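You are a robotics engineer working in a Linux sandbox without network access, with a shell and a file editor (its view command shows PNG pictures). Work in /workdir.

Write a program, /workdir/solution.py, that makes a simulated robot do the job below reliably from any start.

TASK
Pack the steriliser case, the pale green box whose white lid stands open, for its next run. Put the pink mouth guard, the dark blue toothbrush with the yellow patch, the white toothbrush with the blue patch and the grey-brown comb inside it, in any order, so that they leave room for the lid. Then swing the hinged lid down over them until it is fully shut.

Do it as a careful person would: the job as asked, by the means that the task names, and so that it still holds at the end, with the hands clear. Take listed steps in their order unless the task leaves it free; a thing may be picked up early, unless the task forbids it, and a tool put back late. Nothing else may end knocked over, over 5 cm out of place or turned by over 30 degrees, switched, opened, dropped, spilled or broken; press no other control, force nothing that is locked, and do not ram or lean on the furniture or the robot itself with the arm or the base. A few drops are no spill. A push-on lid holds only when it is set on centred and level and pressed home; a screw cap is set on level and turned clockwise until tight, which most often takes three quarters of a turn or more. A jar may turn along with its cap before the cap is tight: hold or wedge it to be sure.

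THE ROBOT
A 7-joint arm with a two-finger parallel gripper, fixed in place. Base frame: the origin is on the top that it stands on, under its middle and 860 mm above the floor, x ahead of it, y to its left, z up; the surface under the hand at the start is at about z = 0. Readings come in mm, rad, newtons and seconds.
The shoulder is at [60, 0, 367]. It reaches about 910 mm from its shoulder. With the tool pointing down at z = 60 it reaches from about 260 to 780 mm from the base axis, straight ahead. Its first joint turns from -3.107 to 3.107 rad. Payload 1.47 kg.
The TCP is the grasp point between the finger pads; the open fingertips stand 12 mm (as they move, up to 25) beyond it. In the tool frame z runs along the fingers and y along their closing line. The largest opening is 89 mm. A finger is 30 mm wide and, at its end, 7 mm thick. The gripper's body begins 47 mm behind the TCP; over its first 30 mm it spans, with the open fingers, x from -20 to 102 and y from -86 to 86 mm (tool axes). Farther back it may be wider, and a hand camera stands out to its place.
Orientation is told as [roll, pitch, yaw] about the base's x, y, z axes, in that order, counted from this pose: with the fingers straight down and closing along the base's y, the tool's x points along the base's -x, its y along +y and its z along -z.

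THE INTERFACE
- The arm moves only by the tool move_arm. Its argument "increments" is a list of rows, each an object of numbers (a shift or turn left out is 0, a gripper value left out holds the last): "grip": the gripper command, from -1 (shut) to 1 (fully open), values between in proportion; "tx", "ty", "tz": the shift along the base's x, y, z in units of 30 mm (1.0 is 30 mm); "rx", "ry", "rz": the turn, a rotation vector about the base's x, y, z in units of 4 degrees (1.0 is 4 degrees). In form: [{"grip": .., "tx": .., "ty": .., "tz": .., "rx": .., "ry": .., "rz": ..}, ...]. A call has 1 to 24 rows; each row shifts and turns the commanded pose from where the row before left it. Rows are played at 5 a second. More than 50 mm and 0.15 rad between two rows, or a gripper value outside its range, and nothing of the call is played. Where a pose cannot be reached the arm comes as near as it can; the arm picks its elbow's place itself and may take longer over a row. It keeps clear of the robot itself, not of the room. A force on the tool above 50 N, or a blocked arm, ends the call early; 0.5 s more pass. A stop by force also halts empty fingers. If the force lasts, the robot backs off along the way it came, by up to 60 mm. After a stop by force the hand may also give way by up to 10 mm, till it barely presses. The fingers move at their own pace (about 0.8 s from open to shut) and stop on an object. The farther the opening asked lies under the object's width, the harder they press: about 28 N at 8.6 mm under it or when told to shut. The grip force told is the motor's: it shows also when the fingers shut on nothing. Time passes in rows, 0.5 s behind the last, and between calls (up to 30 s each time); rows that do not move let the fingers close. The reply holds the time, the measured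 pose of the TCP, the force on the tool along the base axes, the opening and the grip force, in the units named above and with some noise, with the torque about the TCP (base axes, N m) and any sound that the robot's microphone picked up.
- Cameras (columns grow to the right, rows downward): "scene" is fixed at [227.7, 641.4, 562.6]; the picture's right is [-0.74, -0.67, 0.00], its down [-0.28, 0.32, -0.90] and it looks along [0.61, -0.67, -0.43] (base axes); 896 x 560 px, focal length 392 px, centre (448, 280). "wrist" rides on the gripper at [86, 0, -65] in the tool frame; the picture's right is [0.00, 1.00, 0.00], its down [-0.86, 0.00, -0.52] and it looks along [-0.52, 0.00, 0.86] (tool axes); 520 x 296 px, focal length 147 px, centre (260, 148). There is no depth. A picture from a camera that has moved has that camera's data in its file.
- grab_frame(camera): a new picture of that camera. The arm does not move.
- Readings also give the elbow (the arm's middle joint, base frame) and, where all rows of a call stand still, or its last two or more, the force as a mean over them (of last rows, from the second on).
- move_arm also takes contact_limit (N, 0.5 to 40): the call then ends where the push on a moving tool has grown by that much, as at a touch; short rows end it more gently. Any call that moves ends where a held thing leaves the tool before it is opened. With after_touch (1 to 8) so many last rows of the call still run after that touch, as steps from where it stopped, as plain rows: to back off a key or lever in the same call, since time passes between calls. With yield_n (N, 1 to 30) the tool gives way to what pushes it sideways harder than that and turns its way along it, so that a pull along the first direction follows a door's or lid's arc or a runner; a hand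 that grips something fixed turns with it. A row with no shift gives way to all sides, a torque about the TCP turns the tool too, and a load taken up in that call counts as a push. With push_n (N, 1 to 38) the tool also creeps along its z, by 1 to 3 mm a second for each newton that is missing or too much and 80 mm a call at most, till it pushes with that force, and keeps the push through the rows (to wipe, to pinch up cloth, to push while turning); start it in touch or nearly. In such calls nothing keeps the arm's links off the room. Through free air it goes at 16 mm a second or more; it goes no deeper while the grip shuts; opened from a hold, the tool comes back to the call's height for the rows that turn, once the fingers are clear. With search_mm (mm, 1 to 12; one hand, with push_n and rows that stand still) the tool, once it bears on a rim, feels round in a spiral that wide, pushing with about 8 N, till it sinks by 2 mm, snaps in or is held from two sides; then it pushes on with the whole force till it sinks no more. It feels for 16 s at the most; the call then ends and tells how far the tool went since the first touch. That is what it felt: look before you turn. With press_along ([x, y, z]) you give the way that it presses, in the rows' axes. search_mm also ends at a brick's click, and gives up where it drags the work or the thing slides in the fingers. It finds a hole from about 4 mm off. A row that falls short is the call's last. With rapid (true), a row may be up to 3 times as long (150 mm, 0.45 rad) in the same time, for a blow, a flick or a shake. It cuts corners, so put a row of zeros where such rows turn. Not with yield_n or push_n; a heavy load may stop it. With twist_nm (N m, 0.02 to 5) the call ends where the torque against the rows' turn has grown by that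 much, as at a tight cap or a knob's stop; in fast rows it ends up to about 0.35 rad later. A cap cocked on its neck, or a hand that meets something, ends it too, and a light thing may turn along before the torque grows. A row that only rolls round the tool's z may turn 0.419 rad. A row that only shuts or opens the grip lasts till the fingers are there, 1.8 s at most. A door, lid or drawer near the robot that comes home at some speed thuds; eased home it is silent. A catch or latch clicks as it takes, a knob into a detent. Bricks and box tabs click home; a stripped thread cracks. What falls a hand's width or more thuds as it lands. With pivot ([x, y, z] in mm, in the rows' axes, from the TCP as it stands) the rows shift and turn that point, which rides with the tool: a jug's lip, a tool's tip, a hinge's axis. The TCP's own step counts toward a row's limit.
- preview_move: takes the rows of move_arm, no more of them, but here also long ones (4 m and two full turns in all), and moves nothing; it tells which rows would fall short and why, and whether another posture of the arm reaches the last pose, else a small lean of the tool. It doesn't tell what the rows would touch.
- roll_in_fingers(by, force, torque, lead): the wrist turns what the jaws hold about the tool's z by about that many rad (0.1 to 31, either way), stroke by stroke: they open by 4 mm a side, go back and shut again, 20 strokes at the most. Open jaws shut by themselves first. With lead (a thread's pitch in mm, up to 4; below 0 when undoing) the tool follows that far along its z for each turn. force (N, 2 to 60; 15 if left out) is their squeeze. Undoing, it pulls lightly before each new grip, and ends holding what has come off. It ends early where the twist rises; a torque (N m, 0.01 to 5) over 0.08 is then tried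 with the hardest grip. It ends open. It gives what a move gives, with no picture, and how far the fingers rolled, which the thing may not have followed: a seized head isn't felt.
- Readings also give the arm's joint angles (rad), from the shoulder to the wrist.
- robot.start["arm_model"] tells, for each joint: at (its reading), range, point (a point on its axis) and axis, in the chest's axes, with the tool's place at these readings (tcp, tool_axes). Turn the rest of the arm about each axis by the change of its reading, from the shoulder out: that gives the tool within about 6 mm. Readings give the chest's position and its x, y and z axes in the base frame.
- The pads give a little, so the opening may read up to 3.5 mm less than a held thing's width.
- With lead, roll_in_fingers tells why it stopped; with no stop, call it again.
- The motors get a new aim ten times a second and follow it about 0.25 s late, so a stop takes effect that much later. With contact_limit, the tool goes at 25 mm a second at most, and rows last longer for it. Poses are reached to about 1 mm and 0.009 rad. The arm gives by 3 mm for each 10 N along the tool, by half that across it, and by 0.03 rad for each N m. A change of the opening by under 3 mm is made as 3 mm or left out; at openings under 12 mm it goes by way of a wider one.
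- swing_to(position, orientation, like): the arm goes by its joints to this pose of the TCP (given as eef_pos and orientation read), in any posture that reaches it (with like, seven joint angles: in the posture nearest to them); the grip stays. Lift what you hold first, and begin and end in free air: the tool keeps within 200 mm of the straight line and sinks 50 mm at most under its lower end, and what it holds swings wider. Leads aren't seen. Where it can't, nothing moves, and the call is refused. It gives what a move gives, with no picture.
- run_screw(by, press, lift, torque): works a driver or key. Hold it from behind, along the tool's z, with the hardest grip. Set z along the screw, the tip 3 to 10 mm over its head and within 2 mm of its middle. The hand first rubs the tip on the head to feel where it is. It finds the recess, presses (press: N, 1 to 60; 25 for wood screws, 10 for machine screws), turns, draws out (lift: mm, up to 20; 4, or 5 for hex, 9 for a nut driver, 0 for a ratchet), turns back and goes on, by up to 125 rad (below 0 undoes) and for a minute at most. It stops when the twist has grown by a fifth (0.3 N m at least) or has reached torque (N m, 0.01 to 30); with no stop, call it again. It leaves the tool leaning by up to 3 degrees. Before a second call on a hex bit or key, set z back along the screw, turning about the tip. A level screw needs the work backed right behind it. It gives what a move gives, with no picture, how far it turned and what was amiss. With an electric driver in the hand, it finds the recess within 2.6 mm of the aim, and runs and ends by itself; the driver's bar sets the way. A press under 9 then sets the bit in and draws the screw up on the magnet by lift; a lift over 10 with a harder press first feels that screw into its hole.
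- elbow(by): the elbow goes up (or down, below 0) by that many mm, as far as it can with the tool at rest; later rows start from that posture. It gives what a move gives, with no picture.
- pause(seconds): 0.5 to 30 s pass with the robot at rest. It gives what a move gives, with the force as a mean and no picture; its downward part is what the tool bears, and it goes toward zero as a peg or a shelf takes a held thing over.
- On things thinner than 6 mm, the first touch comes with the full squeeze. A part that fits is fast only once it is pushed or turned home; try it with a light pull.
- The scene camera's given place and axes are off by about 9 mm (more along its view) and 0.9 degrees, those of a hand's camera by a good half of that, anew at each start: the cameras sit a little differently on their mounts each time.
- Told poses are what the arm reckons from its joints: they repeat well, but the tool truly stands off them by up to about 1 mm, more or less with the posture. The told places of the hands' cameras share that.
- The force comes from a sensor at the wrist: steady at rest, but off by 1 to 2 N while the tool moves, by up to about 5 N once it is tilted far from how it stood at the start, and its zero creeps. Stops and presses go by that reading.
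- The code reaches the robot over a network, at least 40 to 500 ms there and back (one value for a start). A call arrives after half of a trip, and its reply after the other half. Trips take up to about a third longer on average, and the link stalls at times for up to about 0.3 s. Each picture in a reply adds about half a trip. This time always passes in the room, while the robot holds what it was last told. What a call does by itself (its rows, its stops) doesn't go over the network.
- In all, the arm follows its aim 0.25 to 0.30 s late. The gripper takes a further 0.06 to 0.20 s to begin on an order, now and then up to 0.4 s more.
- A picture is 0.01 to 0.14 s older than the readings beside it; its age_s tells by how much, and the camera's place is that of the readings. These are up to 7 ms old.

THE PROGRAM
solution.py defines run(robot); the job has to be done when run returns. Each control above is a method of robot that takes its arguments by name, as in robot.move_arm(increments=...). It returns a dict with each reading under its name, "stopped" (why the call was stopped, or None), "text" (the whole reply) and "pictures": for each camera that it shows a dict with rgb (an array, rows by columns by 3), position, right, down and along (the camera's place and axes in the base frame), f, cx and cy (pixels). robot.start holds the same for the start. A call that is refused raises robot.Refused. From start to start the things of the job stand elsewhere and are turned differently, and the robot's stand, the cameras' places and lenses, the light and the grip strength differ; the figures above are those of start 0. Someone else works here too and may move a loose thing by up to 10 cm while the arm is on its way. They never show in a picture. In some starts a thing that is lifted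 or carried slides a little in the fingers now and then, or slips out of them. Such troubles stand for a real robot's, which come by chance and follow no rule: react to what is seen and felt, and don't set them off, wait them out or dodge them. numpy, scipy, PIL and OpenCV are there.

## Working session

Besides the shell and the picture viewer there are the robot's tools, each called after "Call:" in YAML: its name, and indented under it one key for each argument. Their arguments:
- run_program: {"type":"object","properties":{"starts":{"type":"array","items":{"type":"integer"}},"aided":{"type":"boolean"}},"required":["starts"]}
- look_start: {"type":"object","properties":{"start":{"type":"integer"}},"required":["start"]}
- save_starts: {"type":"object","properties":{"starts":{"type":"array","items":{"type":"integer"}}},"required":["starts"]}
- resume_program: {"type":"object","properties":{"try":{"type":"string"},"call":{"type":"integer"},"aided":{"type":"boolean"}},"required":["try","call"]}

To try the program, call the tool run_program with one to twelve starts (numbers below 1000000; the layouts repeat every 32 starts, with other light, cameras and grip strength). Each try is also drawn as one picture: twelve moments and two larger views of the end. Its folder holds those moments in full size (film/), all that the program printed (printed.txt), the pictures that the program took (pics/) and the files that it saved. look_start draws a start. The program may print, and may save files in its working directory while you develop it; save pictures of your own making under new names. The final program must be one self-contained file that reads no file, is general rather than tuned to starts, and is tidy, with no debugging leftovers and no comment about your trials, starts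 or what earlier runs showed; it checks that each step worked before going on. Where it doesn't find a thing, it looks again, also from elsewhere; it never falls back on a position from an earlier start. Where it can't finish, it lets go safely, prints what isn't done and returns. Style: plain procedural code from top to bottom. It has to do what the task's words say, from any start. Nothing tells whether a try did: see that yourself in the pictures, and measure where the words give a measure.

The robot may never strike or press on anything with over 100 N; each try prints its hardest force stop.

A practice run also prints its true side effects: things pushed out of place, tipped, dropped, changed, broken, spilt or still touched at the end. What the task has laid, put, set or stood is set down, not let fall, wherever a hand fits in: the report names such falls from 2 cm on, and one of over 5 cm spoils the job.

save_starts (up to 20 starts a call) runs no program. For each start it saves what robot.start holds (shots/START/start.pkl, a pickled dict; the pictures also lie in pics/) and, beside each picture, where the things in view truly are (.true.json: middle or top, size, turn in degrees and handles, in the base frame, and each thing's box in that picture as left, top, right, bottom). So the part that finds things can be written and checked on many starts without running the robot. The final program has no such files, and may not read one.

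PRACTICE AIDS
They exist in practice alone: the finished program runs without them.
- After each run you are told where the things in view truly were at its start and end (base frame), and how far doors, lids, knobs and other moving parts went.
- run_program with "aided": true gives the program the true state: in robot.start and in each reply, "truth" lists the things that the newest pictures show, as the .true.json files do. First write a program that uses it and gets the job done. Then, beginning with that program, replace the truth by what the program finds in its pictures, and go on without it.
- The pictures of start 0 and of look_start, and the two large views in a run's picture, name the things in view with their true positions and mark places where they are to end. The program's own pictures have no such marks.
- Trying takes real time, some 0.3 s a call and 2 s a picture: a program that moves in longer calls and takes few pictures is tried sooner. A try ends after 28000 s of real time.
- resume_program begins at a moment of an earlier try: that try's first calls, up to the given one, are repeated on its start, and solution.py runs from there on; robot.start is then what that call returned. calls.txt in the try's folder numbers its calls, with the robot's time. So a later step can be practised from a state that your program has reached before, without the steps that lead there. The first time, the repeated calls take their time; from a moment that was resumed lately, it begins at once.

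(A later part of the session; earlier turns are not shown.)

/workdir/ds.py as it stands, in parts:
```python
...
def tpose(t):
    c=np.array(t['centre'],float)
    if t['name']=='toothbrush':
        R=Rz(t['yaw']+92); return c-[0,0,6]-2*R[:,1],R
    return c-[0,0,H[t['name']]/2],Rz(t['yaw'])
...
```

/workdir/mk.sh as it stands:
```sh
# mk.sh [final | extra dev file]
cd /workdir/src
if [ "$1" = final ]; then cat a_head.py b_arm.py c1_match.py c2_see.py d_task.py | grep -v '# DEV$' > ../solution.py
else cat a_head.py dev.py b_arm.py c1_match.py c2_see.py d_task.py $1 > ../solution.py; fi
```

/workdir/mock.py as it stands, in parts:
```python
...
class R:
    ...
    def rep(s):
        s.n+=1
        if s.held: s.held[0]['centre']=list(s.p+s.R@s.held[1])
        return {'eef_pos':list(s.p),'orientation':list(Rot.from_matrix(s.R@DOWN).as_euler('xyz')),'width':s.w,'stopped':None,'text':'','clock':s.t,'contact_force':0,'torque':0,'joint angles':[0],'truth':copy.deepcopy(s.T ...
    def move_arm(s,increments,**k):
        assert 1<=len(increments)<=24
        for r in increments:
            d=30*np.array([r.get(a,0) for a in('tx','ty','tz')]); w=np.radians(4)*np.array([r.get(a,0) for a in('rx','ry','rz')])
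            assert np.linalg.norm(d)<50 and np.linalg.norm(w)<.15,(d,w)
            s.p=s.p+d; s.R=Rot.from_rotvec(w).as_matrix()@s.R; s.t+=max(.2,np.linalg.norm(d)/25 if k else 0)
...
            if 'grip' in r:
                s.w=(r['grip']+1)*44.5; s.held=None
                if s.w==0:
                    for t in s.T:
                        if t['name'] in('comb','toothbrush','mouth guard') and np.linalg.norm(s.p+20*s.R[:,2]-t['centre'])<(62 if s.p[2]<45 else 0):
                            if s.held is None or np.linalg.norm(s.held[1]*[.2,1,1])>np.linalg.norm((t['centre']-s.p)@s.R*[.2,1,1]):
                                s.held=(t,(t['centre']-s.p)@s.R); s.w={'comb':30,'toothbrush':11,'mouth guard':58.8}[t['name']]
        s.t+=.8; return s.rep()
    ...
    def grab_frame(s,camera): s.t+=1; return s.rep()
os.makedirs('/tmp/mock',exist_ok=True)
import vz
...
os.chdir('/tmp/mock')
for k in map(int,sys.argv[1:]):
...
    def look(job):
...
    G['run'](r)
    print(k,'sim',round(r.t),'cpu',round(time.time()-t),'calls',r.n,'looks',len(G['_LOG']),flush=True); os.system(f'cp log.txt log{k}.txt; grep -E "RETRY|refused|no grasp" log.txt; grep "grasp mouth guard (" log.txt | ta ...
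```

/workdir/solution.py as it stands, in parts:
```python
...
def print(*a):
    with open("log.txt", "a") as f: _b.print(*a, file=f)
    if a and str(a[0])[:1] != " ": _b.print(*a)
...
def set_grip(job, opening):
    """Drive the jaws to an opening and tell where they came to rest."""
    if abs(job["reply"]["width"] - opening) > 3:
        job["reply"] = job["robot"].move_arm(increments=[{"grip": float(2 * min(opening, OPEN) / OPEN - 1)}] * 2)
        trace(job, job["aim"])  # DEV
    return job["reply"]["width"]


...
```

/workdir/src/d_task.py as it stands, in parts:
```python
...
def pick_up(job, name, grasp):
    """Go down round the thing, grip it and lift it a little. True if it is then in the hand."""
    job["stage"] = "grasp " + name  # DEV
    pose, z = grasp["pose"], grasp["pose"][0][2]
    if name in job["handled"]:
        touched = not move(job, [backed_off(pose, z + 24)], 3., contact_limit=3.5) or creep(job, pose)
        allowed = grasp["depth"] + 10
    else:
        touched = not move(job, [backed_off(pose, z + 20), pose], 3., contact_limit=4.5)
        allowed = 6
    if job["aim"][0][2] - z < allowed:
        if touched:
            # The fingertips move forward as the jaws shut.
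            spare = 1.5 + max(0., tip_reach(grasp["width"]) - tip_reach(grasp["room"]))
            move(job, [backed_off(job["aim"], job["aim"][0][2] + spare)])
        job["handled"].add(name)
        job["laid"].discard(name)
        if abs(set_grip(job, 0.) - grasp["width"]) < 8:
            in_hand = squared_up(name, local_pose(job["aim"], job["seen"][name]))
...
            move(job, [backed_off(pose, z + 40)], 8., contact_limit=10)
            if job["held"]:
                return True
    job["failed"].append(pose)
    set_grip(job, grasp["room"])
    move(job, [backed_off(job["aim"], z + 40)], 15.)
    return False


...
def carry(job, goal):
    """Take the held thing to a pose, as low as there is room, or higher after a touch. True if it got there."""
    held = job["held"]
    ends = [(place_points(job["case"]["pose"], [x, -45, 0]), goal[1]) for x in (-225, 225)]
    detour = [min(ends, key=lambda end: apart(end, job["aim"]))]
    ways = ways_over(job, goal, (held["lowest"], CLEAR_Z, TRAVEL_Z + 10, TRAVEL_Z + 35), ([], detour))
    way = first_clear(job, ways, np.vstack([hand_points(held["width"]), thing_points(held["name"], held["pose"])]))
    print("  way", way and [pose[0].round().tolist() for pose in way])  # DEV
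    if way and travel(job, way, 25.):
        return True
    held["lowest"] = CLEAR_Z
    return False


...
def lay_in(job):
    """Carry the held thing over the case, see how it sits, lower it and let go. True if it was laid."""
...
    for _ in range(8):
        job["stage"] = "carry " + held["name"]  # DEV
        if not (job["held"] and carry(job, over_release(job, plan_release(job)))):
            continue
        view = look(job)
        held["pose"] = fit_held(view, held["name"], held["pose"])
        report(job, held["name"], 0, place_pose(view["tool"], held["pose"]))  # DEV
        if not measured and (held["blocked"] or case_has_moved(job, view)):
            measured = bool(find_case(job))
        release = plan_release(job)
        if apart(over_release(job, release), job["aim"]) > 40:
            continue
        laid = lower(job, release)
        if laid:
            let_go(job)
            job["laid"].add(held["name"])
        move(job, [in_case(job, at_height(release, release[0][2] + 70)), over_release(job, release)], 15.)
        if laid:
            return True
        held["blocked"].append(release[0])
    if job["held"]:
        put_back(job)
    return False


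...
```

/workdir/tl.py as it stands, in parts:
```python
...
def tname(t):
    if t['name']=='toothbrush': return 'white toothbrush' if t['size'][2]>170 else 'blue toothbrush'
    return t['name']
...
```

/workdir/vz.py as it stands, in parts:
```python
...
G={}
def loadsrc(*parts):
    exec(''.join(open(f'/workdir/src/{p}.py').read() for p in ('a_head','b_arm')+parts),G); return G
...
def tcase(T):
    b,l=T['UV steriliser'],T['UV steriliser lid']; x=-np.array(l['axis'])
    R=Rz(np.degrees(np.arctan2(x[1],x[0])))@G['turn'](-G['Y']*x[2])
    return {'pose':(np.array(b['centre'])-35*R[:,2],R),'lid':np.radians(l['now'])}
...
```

```bash
cd /workdir && python - <<'E'
s=open('src/d_task.py').read()
s=s.replace('''set_grip(job, max(0., grasp["width"] - 22))''','''set_grip(job, 0.)''')
s=s.replace('''            job["held"] = {"name": name, "pose": in_hand, "width": set_grip(job, 0.), "from": job["aim"], "lowest": 0.}
''','''            job["held"] = {"name": name, "pose": in_hand, "width": job["reply"]["width"], "from": job["aim"],
                           "lowest": 125., "blocked": []}
''').replace('max(held["lowest"], 125.)','held["lowest"]').replace('''    held = job["held"]
    held["blocked"], measured = [], False
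''','''    held, measured = job["held"], False
''')
open('src/d_task.py','w').write(s)
s=open('mock.py').read()
s=s[:s.index("os.makedirs")]
s=s.replace("s.t+=max(.2,np.linalg.norm(d)/25 if k else 0)\n","""s.t+=max(.2,np.linalg.norm(d)/25 if k else 0)
            if k.get('contact_limit',9)<1 and s.w==0 and s.p[2]<105: s.p-=d; return dict(s.rep(),stopped='as much as was asked')
""")
s+='''os.makedirs('/tmp/mock',exist_ok=True)
import vz
vz.loadsrc()
os.chdir('/tmp/mock')
for k in map(int,sys.argv[1:]):
    open('log.txt','w').close(); r=R(k); t=time.time(); G={}
    exec(compile(open('/workdir/solution.py').read(),'/workdir/solution.py','exec'),G)
    TT=lambda:{vz.tname(t):t for t in r.T}
    def look(job):
        G['JOB']=job; job['robot'].grab_frame(camera='wrist'); return {'tool':job['aim'],'pose':G['place_pose'](job['aim'],job['mount'])}
    def inview(v,P):
        c=G['local_points'](v['pose'],P); return bool((abs(c[:,:2])<c[:,2:]*[1.7,.9]).all() and np.linalg.norm(c,axis=1).max()<580)
    def sight(job,v,n):
        p=vz.tpose(TT()[n]); P=G['thing_points'](n,p)
        return (.2 if inview(v,P) and (G['in_sight'](job,v['tool'],P) or G['in_sight'](job,v['tool'],p[0]+5*G['Z']) and n in job['seen']) else -.3),p
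    def search_case(v,known):
        c=vz.tcase(TT()); c['state']=np.r_[G['state_of'](c['pose']),c['lid']]
        return (.6 if inview(v,c['pose'][0][None]) else .3),c
    G.update(look=look,sight=sight,search_case=search_case,case_has_moved=lambda *a:False,fit_held=lambda v,n,p:p)
    G['run'](r)
    print(k,'sim',round(r.t),'cpu',round(time.time()-t),'calls',r.n,'looks',len(G['_LOG']),flush=True); os.system(f'cp log.txt log{k}.txt; grep -E "RETRY|refused|no grasp" log.txt; grep "grasp mouth guard (" log.txt | tail -1')
'''
open('mock.py','w').write(s)
E
sh mk.sh; (./py mock.py $(seq 0 31) | grep -v "^The case is packed" | paste - - | cut -c1-150)
```

```text
0 sim 304 cpu 10 calls 105 looks 20	  grasp mouth guard ([3.0, -8.0], 60, 0, 0, 0, 143) -5.8 twist 9
1 sim 280 cpu 10 calls 102 looks 19	  grasp mouth guard ([3.0, -8.0], 60, 3, 24, 0, 16) 11.2 twist 121
2 sim 293 cpu 10 calls 105 looks 21	  grasp mouth guard ([-3.0, -8.0], 120, 0, 0, 0, 124) -5.6 twist 25
3 sim 280 cpu 12 calls 100 looks 19	  grasp mouth guard ([-3.0, -8.0], 120, 0, 0, 0, 30) -5.8 twist 9
4 sim 280 cpu 13 calls 100 looks 19	  grasp mouth guard ([0.0, -21.0], 90, 3, 0, 0, 55) -2.1 twist 36
5 sim 309 cpu 12 calls 107 looks 22	  grasp mouth guard ([3.0, -8.0], 60, 3, 0, 0, 52) -5.8 twist -12
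6 sim 286 cpu 12 calls 104 looks 20	  grasp mouth guard ([-9.0, -2.0], 150, 0, -16, 0, 14) 45.1 twist -7
7 sim 271 cpu 12 calls 98 looks 19	  grasp mouth guard ([0.0, -21.0], 90, 3, -8, 0, 23) 5.1 twist 8
8 sim 277 cpu 11 calls 98 looks 19	  grasp mouth guard ([3.0, -8.0], 60, 3, 0, 0, 144) -5.6 twist 25
9 sim 266 cpu 12 calls 98 looks 19	  grasp mouth guard ([-3.0, -8.0], 120, 3, 0, 0, 61) -5.0 twist -60
10 sim 257 cpu 17 calls 100 looks 20	  grasp mouth guard ([3.0, -8.0], 60, 0, 8, 0, 15) -0.8 twist -26
11 sim 307 cpu 13 calls 104 looks 20	  grasp mouth guard ([3.0, -8.0], 60, 0, -8, 0, 79) 2.0 twist 6
12 sim 281 cpu 13 calls 104 looks 20	  grasp mouth guard ([-1.0, -14.0], 105, 0, 8, 0, 21) 2.2 twist -110
13 sim 288 cpu 12 calls 104 looks 21	  grasp mouth guard ([-3.0, -8.0], 120, 3, -8, 0, 70) 2.9 twist -31
14 sim 262 cpu 12 calls 98 looks 19	  grasp mouth guard ([-3.0, -8.0], 120, 3, 0, 0, 112) -5.7 twist 15
15 sim 287 cpu 11 calls 100 looks 19	  grasp mouth guard ([3.0, -8.0], 60, 3, -8, 0, 78) 4.4 twist 19
16 sim 289 cpu 12 calls 106 looks 21	  grasp mouth guard ([-3.0, -8.0], 120, 3, 0, 0, 71) -5.7 twist -14
17 sim 256 cpu 11 calls 99 looks 20	  grasp mouth guard ([3.0, -8.0], 60, 0, 0, 0, 40) -4.3 twist 98
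18 sim 290 cpu 12 calls 101 looks 19	  grasp mouth guard ([-3.0, -8.0], 120, 3, -8, 0, 75) 3.3 twist 3
19 sim 284 cpu 12 calls 100 looks 19	  grasp mouth guard ([3.0, -8.0], 60, 3, 0, 0, 31) -5.7 twist -19
20 sim 296 cpu 12 calls 102 looks 20	  grasp mouth guard ([1.0, -14.0], 75, 3, -8, 0, 16) 3.6 twist -4
21 sim 274 cpu 12 calls 99 looks 19	  grasp mouth guard ([3.0, -8.0], 60, 0, 0, 0, 14) -4.4 twist 90
22 sim 271 cpu 12 calls 98 looks 19	  grasp mouth guard ([-3.0, -8.0], 120, 3, 0, 0, 17) -5.7 twist 15
23 sim 282 cpu 12 calls 101 looks 20	  grasp mouth guard ([3.0, -8.0], 60, 0, 0, 0, 62) -1.9 twist 71
24 sim 269 cpu 12 calls 100 looks 20	  grasp mouth guard ([-3.0, -8.0], 120, 3, -8, 0, 16) 3.2 twist -71
25 sim 312 cpu 13 calls 104 looks 20	  grasp mouth guard ([6.0, -4.0], 45, 3, 32, 0, 39) 22.7 twist -122
26 sim 295 cpu 15 calls 108 looks 22	  grasp mouth guard ([-3.0, -8.0], 120, 0, 8, 0, 68) 1.1 twist 134
27 sim 278 cpu 12 calls 104 looks 22	  grasp mouth guard ([6.0, -4.0], 45, 0, 0, 0, 10) 8.5 twist 32
28 sim 274 cpu 10 calls 99 looks 19	  grasp mouth guard ([3.0, -8.0], 60, 0, 0, 0, 195) -5.5 twist 27
29 sim 279 cpu 11 calls 100 looks 19	  grasp mouth guard ([3.0, -8.0], 60, 3, -8, 0, 26) 3.7 twist -15
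30 sim 257 cpu 11 calls 99 looks 19	  grasp mouth guard ([3.0, -8.0], 60, 3, -16, 0, 19) 9.9 twist -3
31 sim 261 cpu 13 calls 98 looks 19	  grasp mouth guard ([-3.0, -8.0], 120, 0, 16, 0, 18) 5.9 twist 135
```

Call:
run_program:
  starts: [70,89,65,66,76,91,95,90,77,85,93,64]
  aided: true

```text
start 70: the program ran to its end; ended at 348 s after 184 calls; force stops 1, the hardest at 50 N; side effects: none; picture: runs/014_start70/film.png
truly, at the start (base frame, mm): mouth guard middle [191.0, -79.0, 6.0], turned 174.0 degrees; UV steriliser middle [396.0, -274.0, 38.0], turned 70.0 degrees; toothbrush middle [443.0, -49.0, 6.0], turned -92.0 degrees; toothbrush middle [409.0, 14.0, 6.0], turned -92.0 degrees; comb middle [585.0, 90.0, 3.0], turned -145.0 degrees; UV steriliser lid middle [318.0, -243.0, 148.0], turned to 100.7 degrees (shut 0.0, open 105.0); nail lamp start button middle [130.0, -440.0, 94.0], slid to -0.0 (shut 0.0, open 3.0); UV steriliser cord middle [355.0, -341.0, 19.0]; UV steriliser plug middle [350.0, -466.0, 22.0], turned -180.0 degrees; make-up remover bottle middle [390.0, -550.0, 674.0], turned -180.0 degrees; nail lamp middle [130.0, -438.0, 46.0], turned -180.0 degrees; red gel nail stand middle [200.0, -230.0, 13.0], turned -180.0 degrees; sonic fluid bottle middle [475.0, -550.0, 666.0], turned 173.0 degrees; teal gel nail stand middle [100.0, -180.0, 13.0], turned -180.0 degrees; face wash bottle middle [30.0, -550.0, 659.0], turned -180.0 degrees
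truly, at the end (base frame, mm): mouth guard middle [145.0, -105.0, 6.0], turned 165.0 degrees; UV steriliser middle [396.0, -274.0, 38.0], turned 70.0 degrees; toothbrush middle [382.0, -275.0, 32.0], turned -27.0 degrees; toothbrush middle [414.0, -277.0, 30.0], turned 160.0 degrees; comb middle [409.0, -281.0, 24.0], turned 68.0 degrees; UV steriliser lid middle [317.0, -243.0, 147.0], turned to 101.3 degrees (shut 0.0, open 105.0); teal gel nail stand middle [100.0, -180.0, 13.0], turned -180.0 degrees; red gel nail stand middle [200.0, -230.0, 13.0], turned -180.0 degrees; nail polish bottle middle [0.0, -210.0, 36.0], turned -160.0 degrees; nail polish bottle middle [20.0, -270.0, 36.0], turned -180.0 degrees; wax tin middle [-100.0, -220.0, 35.0], turned -180.0 degrees; nail lamp middle [130.0, -438.0, 46.0], turned -180.0 degrees; wax warmer dial middle [-110.0, -323.0, 43.0], turned to 0.0 degrees (shut 0.0, open 240.0)
truly, parts that move: UV steriliser lid turns from 0 (shut) to 105 (open) degrees: 100.7 at the start, 100.7 to 101.3 on the way, 101.3 at the end; nail lamp start button slides from 0 (shut) to 3 (open) mm: -0 at the start, -0 to -0 on the way, -0 at the end; ultrasonic bath start button slides from 0 (shut) to 3 (open) mm: -0 at the start, -0 to -0 on the way, -0 at the end; wax warmer dial turns from 0 (shut) to 240 (open) degrees: 0 at the start, 0 to 0 on the way, 0 at the end; ultrasonic bath lid turns from 0 (shut) to 105 (open) degrees: -0 at the start, -0 to -0 on the way, -0 at the end; nail drawer slides from 0 (shut) to 400 (open) mm: 0 at the start, 0 to 0 on the way, 0 at the end; UV steriliser start button slides from 0 (shut) to 3 (open) mm: -0 at the start, -0 to -0 on the way, -0 at the end; battery drawer slides from 0 (shut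) to 400 (open) mm: 0 at the start, 0 to 0 on the way, 0 at the end
Not done: the mouth guard is not in the case.
Not done: the lid is not shut.

start 89: the program ran to its end; ended at 323 s after 136 calls; force stops 0; side effects: none; picture: runs/014_start89/film.png
truly, at the start (base frame, mm): mouth guard middle [209.0, -58.0, 6.0], turned -8.0 degrees; UV steriliser middle [77.0, -485.0, 38.0], turned -131.0 degrees; toothbrush middle [314.0, -383.0, 6.0], turned -137.0 degrees; toothbrush middle [334.0, -315.0, 6.0], turned -137.0 degrees; comb middle [468.0, -337.0, 3.0], turned -47.0 degrees; UV steriliser lid middle [144.0, -540.0, 147.0], turned to 103.0 degrees (shut 0.0, open 105.0)
truly, at the end (base frame, mm): UV steriliser middle [77.0, -485.0, 38.0], turned -132.0 degrees; UV steriliser lid middle [72.0, -480.0, 79.0], turned to -0.0 degrees (shut 0.0, open 105.0); UV steriliser start button middle [-3.0, -474.0, 37.0], slid to -0.0 (shut 0.0, open 3.0); UV steriliser cord middle [61.0, -586.0, 14.0]; red gel nail stand middle [14.0, -339.0, 13.0], turned 135.0 degrees; nail lamp start button middle [-184.0, -438.0, 94.0], slid to -0.0 (shut 0.0, open 3.0); UV steriliser plug middle [-50.0, -617.0, 22.0], turned 134.0 degrees; nail lamp middle [-182.0, -437.0, 46.0], turned 135.0 degrees; teal gel nail stand middle [-21.0, -233.0, 13.0], turned 135.0 degrees; brass hoop middle [233.0, -629.0, 3.0], turned 135.0 degrees; nail polish bottle middle [-141.0, -240.0, 36.0], turned 135.0 degrees; gold ring middle [304.0, -573.0, 3.0], turned 135.0 degrees; nail polish bottle middle [-113.0, -184.0, 36.0], turned 155.0 degrees; ultrasonic bath start button middle [270.0, -741.0, 55.0], slid to -0.0 (shut 0.0, open 3.0); ultrasonic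 bath lid middle [231.0, -829.0, 114.0], turned to -0.0 degrees (shut 0.0, open 105.0); silver bangle middle [325.0, -679.0, 4.0], turned 135.0 degrees
truly, parts that move: UV steriliser lid turns from 0 (shut) to 105 (open) degrees: 103 at the start, -0 to 105 on the way, -0 at the end; UV steriliser start button slides from 0 (shut) to 3 (open) mm: -0 at the start, -0 to -0 on the way, -0 at the end; ultrasonic bath start button slides from 0 (shut) to 3 (open) mm: -0 at the start, -0 to -0 on the way, -0 at the end; nail lamp start button slides from 0 (shut) to 3 (open) mm: -0 at the start, -0 to -0 on the way, -0 at the end; ultrasonic bath lid turns from 0 (shut) to 105 (open) degrees: -0 at the start, -0 to -0 on the way, -0 at the end; nail drawer slides from 0 (shut) to 400 (open) mm: 0 at the start, 0 to 0 on the way, 0 at the end; battery drawer slides from 0 (shut) to 400 (open) mm: 0 at the start, 0 to 0 on the way, 0 at the end
The case is packed and its lid is shut.

start 65: the program ran to its end; ended at 295 s after 136 calls; force stops 0; side effects: none; picture: runs/014_start65/film.png
truly, at the start (base frame, mm): mouth guard middle [210.0, 124.0, 6.0], turned -79.0 degrees; UV steriliser middle [457.0, 156.0, 35.0], turned 131.0 degrees; toothbrush middle [383.0, 314.0, 6.0], turned -47.0 degrees; toothbrush middle [315.0, 334.0, 6.0], turned -47.0 degrees; comb middle [199.0, 371.0, 3.0], turned -132.0 degrees; UV steriliser lid middle [395.0, 101.0, 145.0], turned to 100.1 degrees (shut 0.0, open 105.0); UV steriliser plug middle [421.0, 42.0, 22.0], turned -134.0 degrees
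truly, at the end (base frame, mm): UV steriliser middle [457.0, 156.0, 35.0], turned 131.0 degrees; UV steriliser lid middle [462.0, 160.0, 76.0], turned to -0.0 degrees (shut 0.0, open 105.0); UV steriliser start button middle [478.0, 234.0, 35.0], slid to -0.0 (shut 0.0, open 3.0); UV steriliser plug middle [421.0, 42.0, 22.0], turned -134.0 degrees; UV steriliser cord middle [405.0, 73.0, 10.0]; gold ring middle [573.0, 304.0, 3.0], turned -135.0 degrees; brass hoop middle [629.0, 233.0, 3.0], turned -135.0 degrees; red gel nail stand middle [339.0, 14.0, 13.0], turned -135.0 degrees; ultrasonic bath start button middle [741.0, 270.0, 55.0], slid to -0.0 (shut 0.0, open 3.0); silver bangle middle [679.0, 325.0, 4.0], turned -135.0 degrees; ultrasonic bath lid middle [829.0, 231.0, 114.0], turned to -0.0 degrees (shut 0.0, open 105.0); water jug middle [643.0, 474.0, 73.0], turned 115.0 degrees; ultrasonic bath middle [826.0, 235.0, 55.0], turned -135.0 degrees; teal gel nail stand middle [233.0, -21.0, 13.0], turned -135.0 degrees; nail lamp middle [437.0, -182.0, 46.0], turned -135.0 degrees
truly, parts that move: UV steriliser lid turns from 0 (shut) to 105 (open) degrees: 100.1 at the start, -0 to 100.3 on the way, -0 at the end; UV steriliser start button slides from 0 (shut) to 3 (open) mm: -0 at the start, -0 to -0 on the way, -0 at the end; ultrasonic bath lid turns from 0 (shut) to 105 (open) degrees: -0 at the start, -0 to -0 on the way, -0 at the end; nail lamp start button slides from 0 (shut) to 3 (open) mm: -0 at the start, -0 to -0 on the way, -0 at the end; ultrasonic bath start button slides from 0 (shut) to 3 (open) mm: -0 at the start, -0 to -0 on the way, -0 at the end; wax warmer dial turns from 0 (shut) to 240 (open) degrees: 0 at the start, 0 to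 0 on the way, 0 at the end
The case is packed and its lid is shut.

start 66: the program ran to its end; ended at 307 s after 140 calls; force stops 0; side effects: uv box plug tipped; picture: runs/014_start66/film.png
truly, at the start (base frame, mm): mouth guard middle [238.0, 387.0, 6.0], turned -29.0 degrees; UV steriliser middle [457.0, 161.0, 38.0], turned 128.0 degrees; toothbrush middle [383.0, 314.0, 6.0], turned -47.0 degrees; toothbrush middle [315.0, 334.0, 6.0], turned -47.0 degrees; comb middle [389.0, 565.0, 3.0], turned -106.0 degrees; UV steriliser lid middle [387.0, 109.0, 147.0], turned to 104.3 degrees (shut 0.0, open 105.0); UV steriliser plug middle [423.0, 45.0, 22.0], turned -135.0 degrees; UV steriliser cord middle [448.0, 86.0, 19.0]; nail lamp start button middle [438.0, -184.0, 94.0], slid to -0.0 (shut 0.0, open 3.0); red gel nail stand middle [339.0, 14.0, 13.0], turned -135.0 degrees
truly, at the end (base frame, mm): UV steriliser middle [457.0, 162.0, 38.0], turned 130.0 degrees; UV steriliser lid middle [461.0, 167.0, 79.0], turned to -0.0 degrees (shut 0.0, open 105.0); UV steriliser cord middle [449.0, 83.0, 18.0]; gold ring middle [573.0, 304.0, 3.0], turned -135.0 degrees; brass hoop middle [629.0, 233.0, 3.0], turned -135.0 degrees; UV steriliser plug middle [378.0, 33.0, 29.0], turned -63.0 degrees; ultrasonic bath start button middle [741.0, 270.0, 55.0], slid to -0.0 (shut 0.0, open 3.0); red gel nail stand middle [327.0, 23.0, 13.0], turned -121.0 degrees; silver bangle middle [679.0, 325.0, 4.0], turned -135.0 degrees; ultrasonic bath lid middle [829.0, 231.0, 114.0], turned to -0.0 degrees (shut 0.0, open 105.0); water jug middle [643.0, 474.0, 73.0], turned 115.0 degrees; ultrasonic bath middle [826.0, 235.0, 55.0],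 turned -135.0 degrees; nail lamp start button middle [438.0, -184.0, 94.0], slid to -0.0 (shut 0.0, open 3.0); teal gel nail stand middle [233.0, -21.0, 13.0], turned -135.0 degrees; nail lamp middle [437.0, -182.0, 46.0], turned -135.0 degrees
truly, parts that move: UV steriliser lid turns from 0 (shut) to 105 (open) degrees: 104.3 at the start, -0 to 105 on the way, -0 at the end; nail lamp start button slides from 0 (shut) to 3 (open) mm: -0 at the start, -0 to -0 on the way, -0 at the end; ultrasonic bath start button slides from 0 (shut) to 3 (open) mm: -0 at the start, -0 to -0 on the way, -0 at the end; ultrasonic bath lid turns from 0 (shut) to 105 (open) degrees: -0 at the start, -0 to -0 on the way, -0 at the end; UV steriliser start button slides from 0 (shut) to 3 (open) mm: -0 at the start, -0 to -0 on the way, -0 at the end
The case is packed and its lid is shut.

start 76: the program ran to its end; ended at 315 s after 136 calls; force stops 0; side effects: uv box plug tipped; picture: runs/014_start76/film.png
truly, at the start (base frame, mm): mouth guard middle [258.0, 164.0, 6.0], turned -173.0 degrees; UV steriliser middle [458.0, 109.0, 38.0], turned 127.0 degrees; toothbrush middle [383.0, 314.0, 6.0], turned -47.0 degrees; toothbrush middle [315.0, 334.0, 6.0], turned -47.0 degrees; comb middle [361.0, 463.0, 3.0], turned -42.0 degrees; UV steriliser lid middle [387.0, 58.0, 147.0], turned to 103.7 degrees (shut 0.0, open 105.0); face wash bottle middle [446.0, -332.0, 659.0], turned -135.0 degrees; nail lamp start button middle [438.0, -184.0, 94.0], slid to -0.0 (shut 0.0, open 3.0); nail lamp middle [437.0, -182.0, 46.0], turned -135.0 degrees; UV steriliser plug middle [422.0, -4.0, 22.0], turned -135.0 degrees; nail lamp plug middle [526.0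, -342.0, 130.0], turned -135.0 degrees; body oil bottle middle [304.0, -474.0, 659.0], turned -135.0 degrees
truly, at the end (base frame, mm): UV steriliser middle [457.0, 109.0, 38.0], turned 128.0 degrees; UV steriliser lid middle [461.0, 114.0, 79.0], turned to -0.0 degrees (shut 0.0, open 105.0); UV steriliser start button middle [482.0, 186.0, 37.0], slid to -0.0 (shut 0.0, open 3.0); UV steriliser cord middle [445.0, 30.0, 17.0]; UV steriliser plug middle [371.0, -15.0, 29.0], turned -69.0 degrees; brass hoop middle [629.0, 233.0, 3.0], turned -135.0 degrees; red gel nail stand middle [339.0, 14.0, 13.0], turned -135.0 degrees; gold ring middle [573.0, 304.0, 3.0], turned -135.0 degrees; ultrasonic bath start button middle [741.0, 270.0, 55.0], slid to -0.0 (shut 0.0, open 3.0); nail lamp start button middle [438.0, -184.0, 94.0], slid to -0.0 (shut 0.0, open 3.0); silver bangle middle [679.0, 325.0, 4.0], turned -135.0 degrees; ultrasonic bath lid middle [829.0, 231.0, 114.0], turned to -0.0 degrees (shut 0.0, open 105.0); nail lamp middle [437.0, -182.0, 46.0], turned -135.0 degrees; teal gel nail stand middle [233.0, -21.0, 13.0], turned -135.0 degrees; ultrasonic bath middle [826.0, 235.0, 55.0], turned -135.0 degrees; water jug middle [643.0, 474.0, 73.0], turned 115.0 degrees
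truly, parts that move: UV steriliser lid turns from 0 (shut) to 105 (open) degrees: 103.7 at the start, -0 to 105 on the way, -0 at the end; nail lamp start button slides from 0 (shut) to 3 (open) mm: -0 at the start, -0 to -0 on the way, -0 at the end; UV steriliser start button slides from 0 (shut) to 3 (open) mm: -0 at the start, -0 to -0 on the way, -0 at the end; wax warmer dial turns from 0 (shut) to 240 (open) degrees: 0 at the start, 0 to 0 on the way, 0 at the end; ultrasonic bath start button slides from 0 (shut) to 3 (open) mm: -0 at the start, -0 to -0 on the way, -0 at the end; ultrasonic bath lid turns from 0 (shut) to 105 (open) degrees: -0 at the start, -0 to -0 on the way, -0 at the end
The case is packed and its lid is shut.

start 91: the program ran to its end; ended at 352 s after 163 calls; force stops 0; side effects: none; picture: runs/014_start91/film.png
truly, at the start (base frame, mm): mouth guard middle [106.0, 288.0, 6.0], turned 67.0 degrees; UV steriliser middle [479.0, 134.0, 35.0], turned -129.0 degrees; toothbrush middle [383.0, 314.0, 6.0], turned -47.0 degrees; toothbrush middle [315.0, 334.0, 6.0], turned -47.0 degrees; comb middle [441.0, 596.0, 3.0], turned 122.0 degrees; UV steriliser lid middle [544.0, 83.0, 145.0], turned to 100.1 degrees (shut 0.0, open 105.0); UV steriliser start button middle [399.0, 141.0, 35.0], slid to -0.0 (shut 0.0, open 3.0); gold ring middle [573.0, 304.0, 3.0], turned -135.0 degrees
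truly, at the end (base frame, mm): UV steriliser middle [479.0, 134.0, 35.0], turned -129.0 degrees; UV steriliser lid middle [474.0, 139.0, 76.0], turned to -0.0 degrees (shut 0.0, open 105.0); UV steriliser start button middle [399.0, 141.0, 35.0], slid to -0.0 (shut 0.0, open 3.0); UV steriliser cord middle [577.0, 41.0, 15.0]; red gel nail stand middle [339.0, 14.0, 13.0], turned -135.0 degrees; gold ring middle [573.0, 304.0, 3.0], turned -135.0 degrees; brass hoop middle [629.0, 233.0, 3.0], turned -135.0 degrees; UV steriliser plug middle [615.0, -49.0, 22.0], turned -135.0 degrees; ultrasonic bath start button middle [741.0, 270.0, 55.0], slid to -0.0 (shut 0.0, open 3.0); teal gel nail stand middle [233.0, -21.0, 13.0], turned -135.0 degrees; silver bangle middle [679.0, 325.0, 4.0], turned -135.0 degrees; nail lamp middle [437.0, -182.0, 46.0], turned -135.0 degrees; water jug middle [643.0, 474.0, 73.0], turned 115.0 degrees; ultrasonic bath lid middle [829.0, 231.0, 114.0], turned to -0.0 degrees (shut 0.0, open 105.0); nail polish bottle middle [240.0, -141.0, 36.0], turned -135.0 degrees; ultrasonic bath middle [826.0, 235.0, 55.0], turned -135.0 degrees
truly, parts that move: UV steriliser lid turns from 0 (shut) to 105 (open) degrees: 100.1 at the start, -0 to 100.3 on the way, -0 at the end; UV steriliser start button slides from 0 (shut) to 3 (open) mm: -0 at the start, -0 to -0 on the way, -0 at the end; ultrasonic bath start button slides from 0 (shut) to 3 (open) mm: -0 at the start, -0 to -0 on the way, -0 at the end; nail lamp start button slides from 0 (shut) to 3 (open) mm: -0 at the start, -0 to -0 on the way, -0 at the end; ultrasonic bath lid turns from 0 (shut) to 105 (open) degrees: -0 at the start, -0 to -0 on the way, -0 at the end; nail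 drawer slides from 0 (shut) to 400 (open) mm: 0 at the start, 0 to 0 on the way, 0 at the end
The comb slipped out of the fingers.
The case is packed and its lid is shut.

start 95: the program ran to its end; ended at 368 s after 175 calls; force stops 0; side effects: none; picture: runs/014_start95/film.png
truly, at the start (base frame, mm): mouth guard middle [235.0, 90.0, 6.0], turned 40.0 degrees; UV steriliser middle [426.0, -161.0, 35.0], turned -172.0 degrees; toothbrush middle [492.0, -49.0, 6.0], turned -92.0 degrees; toothbrush middle [459.0, 13.0, 6.0], turned -92.0 degrees; comb middle [622.0, 98.0, 3.0], turned -141.0 degrees; UV steriliser lid middle [438.0, -243.0, 145.0], turned to 100.1 degrees (shut 0.0, open 105.0); UV steriliser start button middle [372.0, -101.0, 35.0], slid to -0.0 (shut 0.0, open 3.0)
truly, at the end (base frame, mm): UV steriliser middle [427.0, -163.0, 35.0], turned -172.0 degrees; UV steriliser lid middle [426.0, -157.0, 76.0], turned to -0.0 degrees (shut 0.0, open 105.0); UV steriliser start button middle [373.0, -103.0, 35.0], slid to -0.0 (shut 0.0, open 3.0); UV steriliser cord middle [392.0, -257.0, 42.0]; UV steriliser plug middle [350.0, -309.0, 22.0], turned 179.0 degrees; red gel nail stand middle [250.0, -230.0, 13.0], turned 180.0 degrees; gold ring middle [620.0, -190.0, 3.0], turned 180.0 degrees; brass hoop middle [610.0, -280.0, 3.0], turned 180.0 degrees; teal gel nail stand middle [150.0, -180.0, 13.0], turned 180.0 degrees; silver bangle middle [710.0, -250.0, 4.0], turned 180.0 degrees; water jug middle [790.0, -120.0, 73.0], turned 70.0 degrees; ultrasonic bath start button middle [715.0, -333.0, 55.0], slid to -0.0 (shut 0.0, open 3.0); nail lamp start button middle [180.0, -440.0, 94.0], slid to -0.0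 (shut 0.0, open 3.0)
truly, parts that move: UV steriliser lid turns from 0 (shut) to 105 (open) degrees: 100.1 at the start, -0 to 100.4 on the way, -0 at the end; UV steriliser start button slides from 0 (shut) to 3 (open) mm: -0 at the start, -0 to -0 on the way, -0 at the end; ultrasonic bath start button slides from 0 (shut) to 3 (open) mm: -0 at the start, -0 to -0 on the way, -0 at the end; ultrasonic bath lid turns from 0 (shut) to 105 (open) degrees: -0 at the start, -0 to -0 on the way, -0 at the end; nail lamp start button slides from 0 (shut) to 3 (open) mm: -0 at the start, -0 to -0 on the way, -0 at the end; nail drawer slides from 0 (shut) to 400 (open) mm: 0 at the start, 0 to 0 on the way, 0 at the end; battery drawer slides from 0 (shut) to 400 (open) mm: 0 at the start, 0 to 0 on the way, 0 at the end
The case is packed and its lid is shut.

start 90: the program ran to its end; ended at 560 s after 281 calls; force stops 0; side effects: none; picture: runs/014_start90/film.png
truly, at the start (base frame, mm): mouth guard middle [285.0, 15.0, 6.0], turned 16.0 degrees; UV steriliser middle [520.0, -193.0, 35.0], turned -97.0 degrees; toothbrush middle [592.0, -49.0, 6.0], turned -92.0 degrees; toothbrush middle [559.0, 13.0, 6.0], turned -92.0 degrees; comb middle [444.0, 127.0, 3.0], turned -42.0 degrees; UV steriliser lid middle [602.0, -203.0, 145.0], turned to 100.1 degrees (shut 0.0, open 105.0)
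truly, at the end (base frame, mm): UV steriliser middle [520.0, -193.0, 35.0], turned -97.0 degrees; UV steriliser lid middle [514.0, -193.0, 76.0], turned to -0.0 degrees (shut 0.0, open 105.0); UV steriliser start button middle [448.0, -230.0, 35.0], slid to -0.0 (shut 0.0, open 3.0); UV steriliser cord middle [618.0, -203.0, 36.0]; UV steriliser plug middle [600.0, -270.0, 22.0], turned 179.0 degrees; red gel nail stand middle [350.0, -230.0, 13.0], turned 180.0 degrees; teal gel nail stand middle [250.0, -180.0, 13.0], turned 180.0 degrees; gold ring middle [720.0, -190.0, 3.0], turned 180.0 degrees; brass hoop middle [710.0, -280.0, 3.0], turned 180.0 degrees; nail lamp start button middle [280.0, -440.0, 94.0], slid to -0.0 (shut 0.0, open 3.0); nail lamp middle [280.0, -438.0, 46.0], turned 180.0 degrees; nail polish bottle middle [170.0, -270.0, 36.0], turned 180.0 degrees; nail polish bottle middle [150.0, -210.0, 36.0], turned -160.0 degrees; ultrasonic bath start button middle [815.0, -333.0, 55.0], slid to -0.0 (shut 0.0, open 3.0); silver bangle middle [810.0, -250.0, 4.0], turned 180.0 degrees
truly, parts that move: UV steriliser lid turns from 0 (shut) to 105 (open) degrees: 100.1 at the start, -0 to 100.3 on the way, -0 at the end; UV steriliser start button slides from 0 (shut) to 3 (open) mm: -0 at the start, -0 to -0 on the way, -0 at the end; nail lamp start button slides from 0 (shut) to 3 (open) mm: -0 at the start, -0 to -0 on the way, -0 at the end; ultrasonic bath start button slides from 0 (shut) to 3 (open) mm: -0 at the start, -0 to -0 on the way, -0 at the end; nail drawer slides from 0 (shut) to 400 (open) mm: 0 at the start, 0 to 0 on the way, 0 at the end; ultrasonic bath lid turns from 0 (shut) to 105 (open) degrees: -0 at the start, -0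 to -0 on the way, -0 at the end; wax warmer dial turns from 0 (shut) to 240 (open) degrees: 0 at the start, 0 to 0 on the way, 0 at the end
The blue toothbrush slipped out of the fingers.
The white toothbrush slipped out of the fingers.
The white toothbrush slipped out of the fingers.
The white toothbrush slipped out of the fingers.
The case is packed and its lid is shut.

start 77: the program ran to its end; ended at 357 s after 141 calls; force stops 0; side effects: none; picture: runs/014_start77/film.png
truly, at the start (base frame, mm): mouth guard middle [269.0, -27.0, 6.0], turned 19.0 degrees; UV steriliser middle [551.0, -322.0, 35.0], turned 170.0 degrees; toothbrush middle [593.0, -49.0, 6.0], turned -92.0 degrees; toothbrush middle [559.0, 14.0, 6.0], turned -92.0 degrees; comb middle [451.0, 94.0, 3.0], turned 14.0 degrees; UV steriliser lid middle [536.0, -403.0, 145.0], turned to 100.1 degrees (shut 0.0, open 105.0)
truly, at the end (base frame, mm): UV steriliser middle [551.0, -323.0, 35.0], turned 169.0 degrees; UV steriliser lid middle [552.0, -316.0, 76.0], turned to -0.0 degrees (shut 0.0, open 105.0); UV steriliser start button middle [519.0, -248.0, 35.0], slid to -0.0 (shut 0.0, open 3.0); UV steriliser cord middle [517.0, -415.0, 43.0]; brass hoop middle [710.0, -280.0, 3.0], turned -180.0 degrees; UV steriliser plug middle [500.0, -470.0, 22.0], turned -180.0 degrees; gold ring middle [720.0, -190.0, 3.0], turned -180.0 degrees; red gel nail stand middle [350.0, -230.0, 13.0], turned -180.0 degrees; ultrasonic bath lid middle [850.0, -423.0, 114.0], turned to -0.0 degrees (shut 0.0, open 105.0); nail lamp start button middle [280.0, -440.0, 94.0], slid to -0.0 (shut 0.0, open 3.0); silver bangle middle [810.0, -250.0, 4.0], turned 180.0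 degrees; nail lamp middle [280.0, -438.0, 46.0], turned -180.0 degrees; ultrasonic bath middle [850.0, -419.0, 55.0], turned -180.0 degrees; teal gel nail stand middle [250.0, -180.0, 13.0], turned -180.0 degrees; water jug middle [890.0, -120.0, 73.0], turned 70.0 degrees; ultrasonic bath plug middle [800.0, -614.0, 130.0], turned -180.0 degrees
truly, parts that move: UV steriliser lid turns from 0 (shut) to 105 (open) degrees: 100.1 at the start, -0 to 100.3 on the way, -0 at the end; UV steriliser start button slides from 0 (shut) to 3 (open) mm: -0 at the start, -0 to -0 on the way, -0 at the end; nail lamp start button slides from 0 (shut) to 3 (open) mm: -0 at the start, -0 to -0 on the way, -0 at the end; ultrasonic bath lid turns from 0 (shut) to 105 (open) degrees: -0 at the start, -0 to -0 on the way, -0 at the end; nail drawer slides from 0 (shut) to 400 (open) mm: 0 at the start, 0 to 0 on the way, 0 at the end; wax warmer dial turns from 0 (shut) to 240 (open) degrees: 0 at the start, 0 to 0 on the way, 0 at the end; battery drawer slides from 0 (shut) to 400 (open) mm: 0 at the start, 0 to 0 on the way, 0 at the end
The case is packed and its lid is shut.

start 85: the program ran to its end; ended at 386 s after 160 calls; force stops 0; side effects: none; picture: runs/014_start85/film.png
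truly, at the start (base frame, mm): mouth guard middle [526.0, 236.0, 6.0], turned 56.0 degrees; UV steriliser middle [542.0, 90.0, 35.0], turned -135.0 degrees; toothbrush middle [383.0, 314.0, 6.0], turned -47.0 degrees; toothbrush middle [315.0, 334.0, 6.0], turned -47.0 degrees; comb middle [157.0, 318.0, 3.0], turned 111.0 degrees; UV steriliser lid middle [601.0, 31.0, 145.0], turned to 100.1 degrees (shut 0.0, open 105.0)
truly, at the end (base frame, mm): UV steriliser middle [543.0, 90.0, 35.0], turned -135.0 degrees; UV steriliser lid middle [538.0, 94.0, 76.0], turned to -0.0 degrees (shut 0.0, open 105.0); UV steriliser start button middle [463.0, 106.0, 35.0], slid to -0.0 (shut 0.0, open 3.0); UV steriliser cord middle [592.0, 5.0, 43.0]; UV steriliser plug middle [615.0, -49.0, 22.0], turned -135.0 degrees; brass hoop middle [629.0, 233.0, 3.0], turned -135.0 degrees; gold ring middle [573.0, 304.0, 3.0], turned -135.0 degrees; red gel nail stand middle [339.0, 14.0, 13.0], turned -135.0 degrees; ultrasonic bath start button middle [741.0, 270.0, 55.0], slid to -0.0 (shut 0.0, open 3.0); nail lamp start button middle [438.0, -184.0, 94.0], slid to -0.0 (shut 0.0, open 3.0); ultrasonic bath lid middle [829.0, 231.0, 114.0], turned to -0.0 degrees (shut 0.0, open 105.0); silver bangle middle [679.0, 325.0, 4.0], turned -135.0 degrees; nail lamp middle [437.0, -182.0, 46.0], turned -135.0 degrees; ultrasonic bath middle [826.0, 235.0, 55.0], turned -135.0 degrees; teal gel nail stand middle [233.0, -21.0, 13.0], turned -135.0 degrees; nail polish bottle middle [240.0, -141.0, 36.0], turned -135.0 degrees
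truly, parts that move: UV steriliser lid turns from 0 (shut) to 105 (open) degrees: 100.1 at the start, -0 to 100.4 on the way, -0 at the end; UV steriliser start button slides from 0 (shut) to 3 (open) mm: -0 at the start, -0 to -0 on the way, -0 at the end; ultrasonic bath start button slides from 0 (shut) to 3 (open) mm: -0 at the start, -0 to -0 on the way, -0 at the end; nail lamp start button slides from 0 (shut) to 3 (open) mm: -0 at the start, -0 to -0 on the way, -0 at the end; ultrasonic bath lid turns from 0 (shut) to 105 (open) degrees: -0 at the start, -0 to -0 on the way, -0 at the end
The comb slipped out of the fingers.
The case is packed and its lid is shut.

start 93: the program ran to its end; ended at 358 s after 136 calls; force stops 0; side effects: none; picture: runs/014_start93/film.png
truly, at the start (base frame, mm): mouth guard middle [230.0, 103.0, 6.0], turned 138.0 degrees; UV steriliser middle [485.0, 120.0, 35.0], turned 120.0 degrees; toothbrush middle [348.0, 278.0, 6.0], turned -47.0 degrees; toothbrush middle [280.0, 299.0, 6.0], turned -47.0 degrees; comb middle [376.0, 444.0, 3.0], turned 75.0 degrees; UV steriliser lid middle [413.0, 79.0, 145.0], turned to 100.0 degrees (shut 0.0, open 105.0); make-up remover bottle middle [665.0, -113.0, 674.0], turned -135.0 degrees; sonic fluid bottle middle [725.0, -53.0, 666.0], turned -142.0 degrees; UV steriliser cord middle [489.0, 10.0, 21.0]; foot bath bottle middle [785.0, 7.0, 681.0], turned -128.0 degrees; nail lamp start button middle [403.0, -219.0, 94.0], slid to -0.0 (shut 0.0, open 3.0); UV steriliser plug middle [580.0, -84.0, 22.0], turned -134.0 degrees
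truly, at the end (base frame, mm): UV steriliser middle [484.0, 120.0, 35.0], turned 120.0 degrees; UV steriliser lid middle [489.0, 123.0, 76.0], turned to -0.0 degrees (shut 0.0, open 105.0); brass hoop middle [594.0, 198.0, 3.0], turned -135.0 degrees; UV steriliser cord middle [489.0, 10.0, 21.0]; gold ring middle [537.0, 269.0, 3.0], turned -135.0 degrees; ultrasonic bath start button middle [706.0, 235.0, 55.0], slid to -0.0 (shut 0.0, open 3.0); ultrasonic bath lid middle [794.0, 196.0, 114.0], turned to -0.0 degrees (shut 0.0, open 105.0); silver bangle middle [643.0, 290.0, 4.0], turned -135.0 degrees; UV steriliser plug middle [580.0, -84.0, 22.0], turned -134.0 degrees; ultrasonic bath middle [791.0, 199.0, 55.0], turned -135.0 degrees; water jug middle [608.0, 439.0, 73.0], turned 115.0 degrees; red gel nail stand middle [304.0, -21.0, 13.0], turned -135.0 degrees; ultrasonic bath plug middle [894.0, 26.0, 130.0], turned -135.0 degrees; nail lamp start button middle [403.0, -219.0, 94.0], slid to -0.0 (shut 0.0, open 3.0); nail lamp middle [402.0, -218.0, 46.0], turned -135.0 degrees
truly, parts that move: UV steriliser lid turns from 0 (shut) to 105 (open) degrees: 100 at the start, -0 to 101.7 on the way, -0 at the end; nail lamp start button slides from 0 (shut) to 3 (open) mm: -0 at the start, -0 to -0 on the way, -0 at the end; ultrasonic bath start button slides from 0 (shut) to 3 (open) mm: -0 at the start, -0 to -0 on the way, -0 at the end; ultrasonic bath lid turns from 0 (shut) to 105 (open) degrees: -0 at the start, -0 to -0 on the way, -0 at the end; nail drawer slides from 0 (shut) to 400 (open) mm: 0 at the start, 0 to 0 on the way, 0 at the end; UV steriliser start button slides from 0 (shut) to 3 (open) mm: -0 at the start, -0 to -0 on the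 way, -0 at the end
The case is packed and its lid is shut.

start 64: the program ran to its end; ended at 315 s after 143 calls; force stops 0; side effects: none; picture: runs/014_start64/film.png
truly, at the start (base frame, mm): mouth guard middle [341.0, 127.0, 6.0], turned -28.0 degrees; UV steriliser middle [535.0, -299.0, 38.0], turned -96.0 degrees; toothbrush middle [592.0, -49.0, 6.0], turned -92.0 degrees; toothbrush middle [559.0, 13.0, 6.0], turned -92.0 degrees; comb middle [749.0, 34.0, 3.0], turned 102.0 degrees; UV steriliser lid middle [622.0, -306.0, 147.0], turned to 103.5 degrees (shut 0.0, open 105.0)
truly, at the end (base frame, mm): UV steriliser middle [536.0, -299.0, 38.0], turned -97.0 degrees; UV steriliser lid middle [530.0, -297.0, 79.0], turned to -0.0 degrees (shut 0.0, open 105.0); UV steriliser start button middle [464.0, -335.0, 39.0], slid to -0.0 (shut 0.0, open 3.0); UV steriliser cord middle [577.0, -391.0, 12.0]; UV steriliser plug middle [500.0, -477.0, 21.0], turned 170.0 degrees; red gel nail stand middle [350.0, -230.0, 13.0], turned 180.0 degrees; brass hoop middle [710.0, -280.0, 3.0], turned 180.0 degrees; nail lamp middle [280.0, -438.0, 46.0], turned 180.0 degrees; gold ring middle [720.0, -190.0, 3.0], turned 180.0 degrees; teal gel nail stand middle [250.0, -180.0, 13.0], turned 180.0 degrees; ultrasonic bath start button middle [815.0, -333.0, 55.0], slid to -0.0 (shut 0.0, open 3.0); nail polish bottle middle [170.0, -270.0, 36.0], turned 180.0 degrees; ultrasonic bath lid middle [850.0, -423.0, 114.0], turned to -0.0 degrees (shut 0.0, open 105.0); silver bangle middle [810.0, -250.0, 4.0], turned 180.0 degrees; nail polish bottle middle [150.0, -210.0, 36.0], turned -160.0 degrees; ultrasonic bath middle [850.0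, -419.0, 55.0], turned 180.0 degrees
truly, parts that move: UV steriliser lid turns from 0 (shut) to 105 (open) degrees: 103.5 at the start, -0 to 105 on the way, -0 at the end; UV steriliser start button slides from 0 (shut) to 3 (open) mm: -0 at the start, -0 to -0 on the way, -0 at the end; ultrasonic bath start button slides from 0 (shut) to 3 (open) mm: -0 at the start, -0 to -0 on the way, -0 at the end; ultrasonic bath lid turns from 0 (shut) to 105 (open) degrees: -0 at the start, -0 to -0 on the way, -0 at the end; nail lamp start button slides from 0 (shut) to 3 (open) mm: -0 at the start, -0 to -0 on the way, -0 at the end; nail drawer slides from 0 (shut) to 400 (open) mm: 0 at the start, 0 to 0 on the way, 0 at the end; battery drawer slides from 0 (shut) to 400 (open) mm: 0 at the start, 0 to 0 on the way, 0 at the end
The case is packed and its lid is shut.
```

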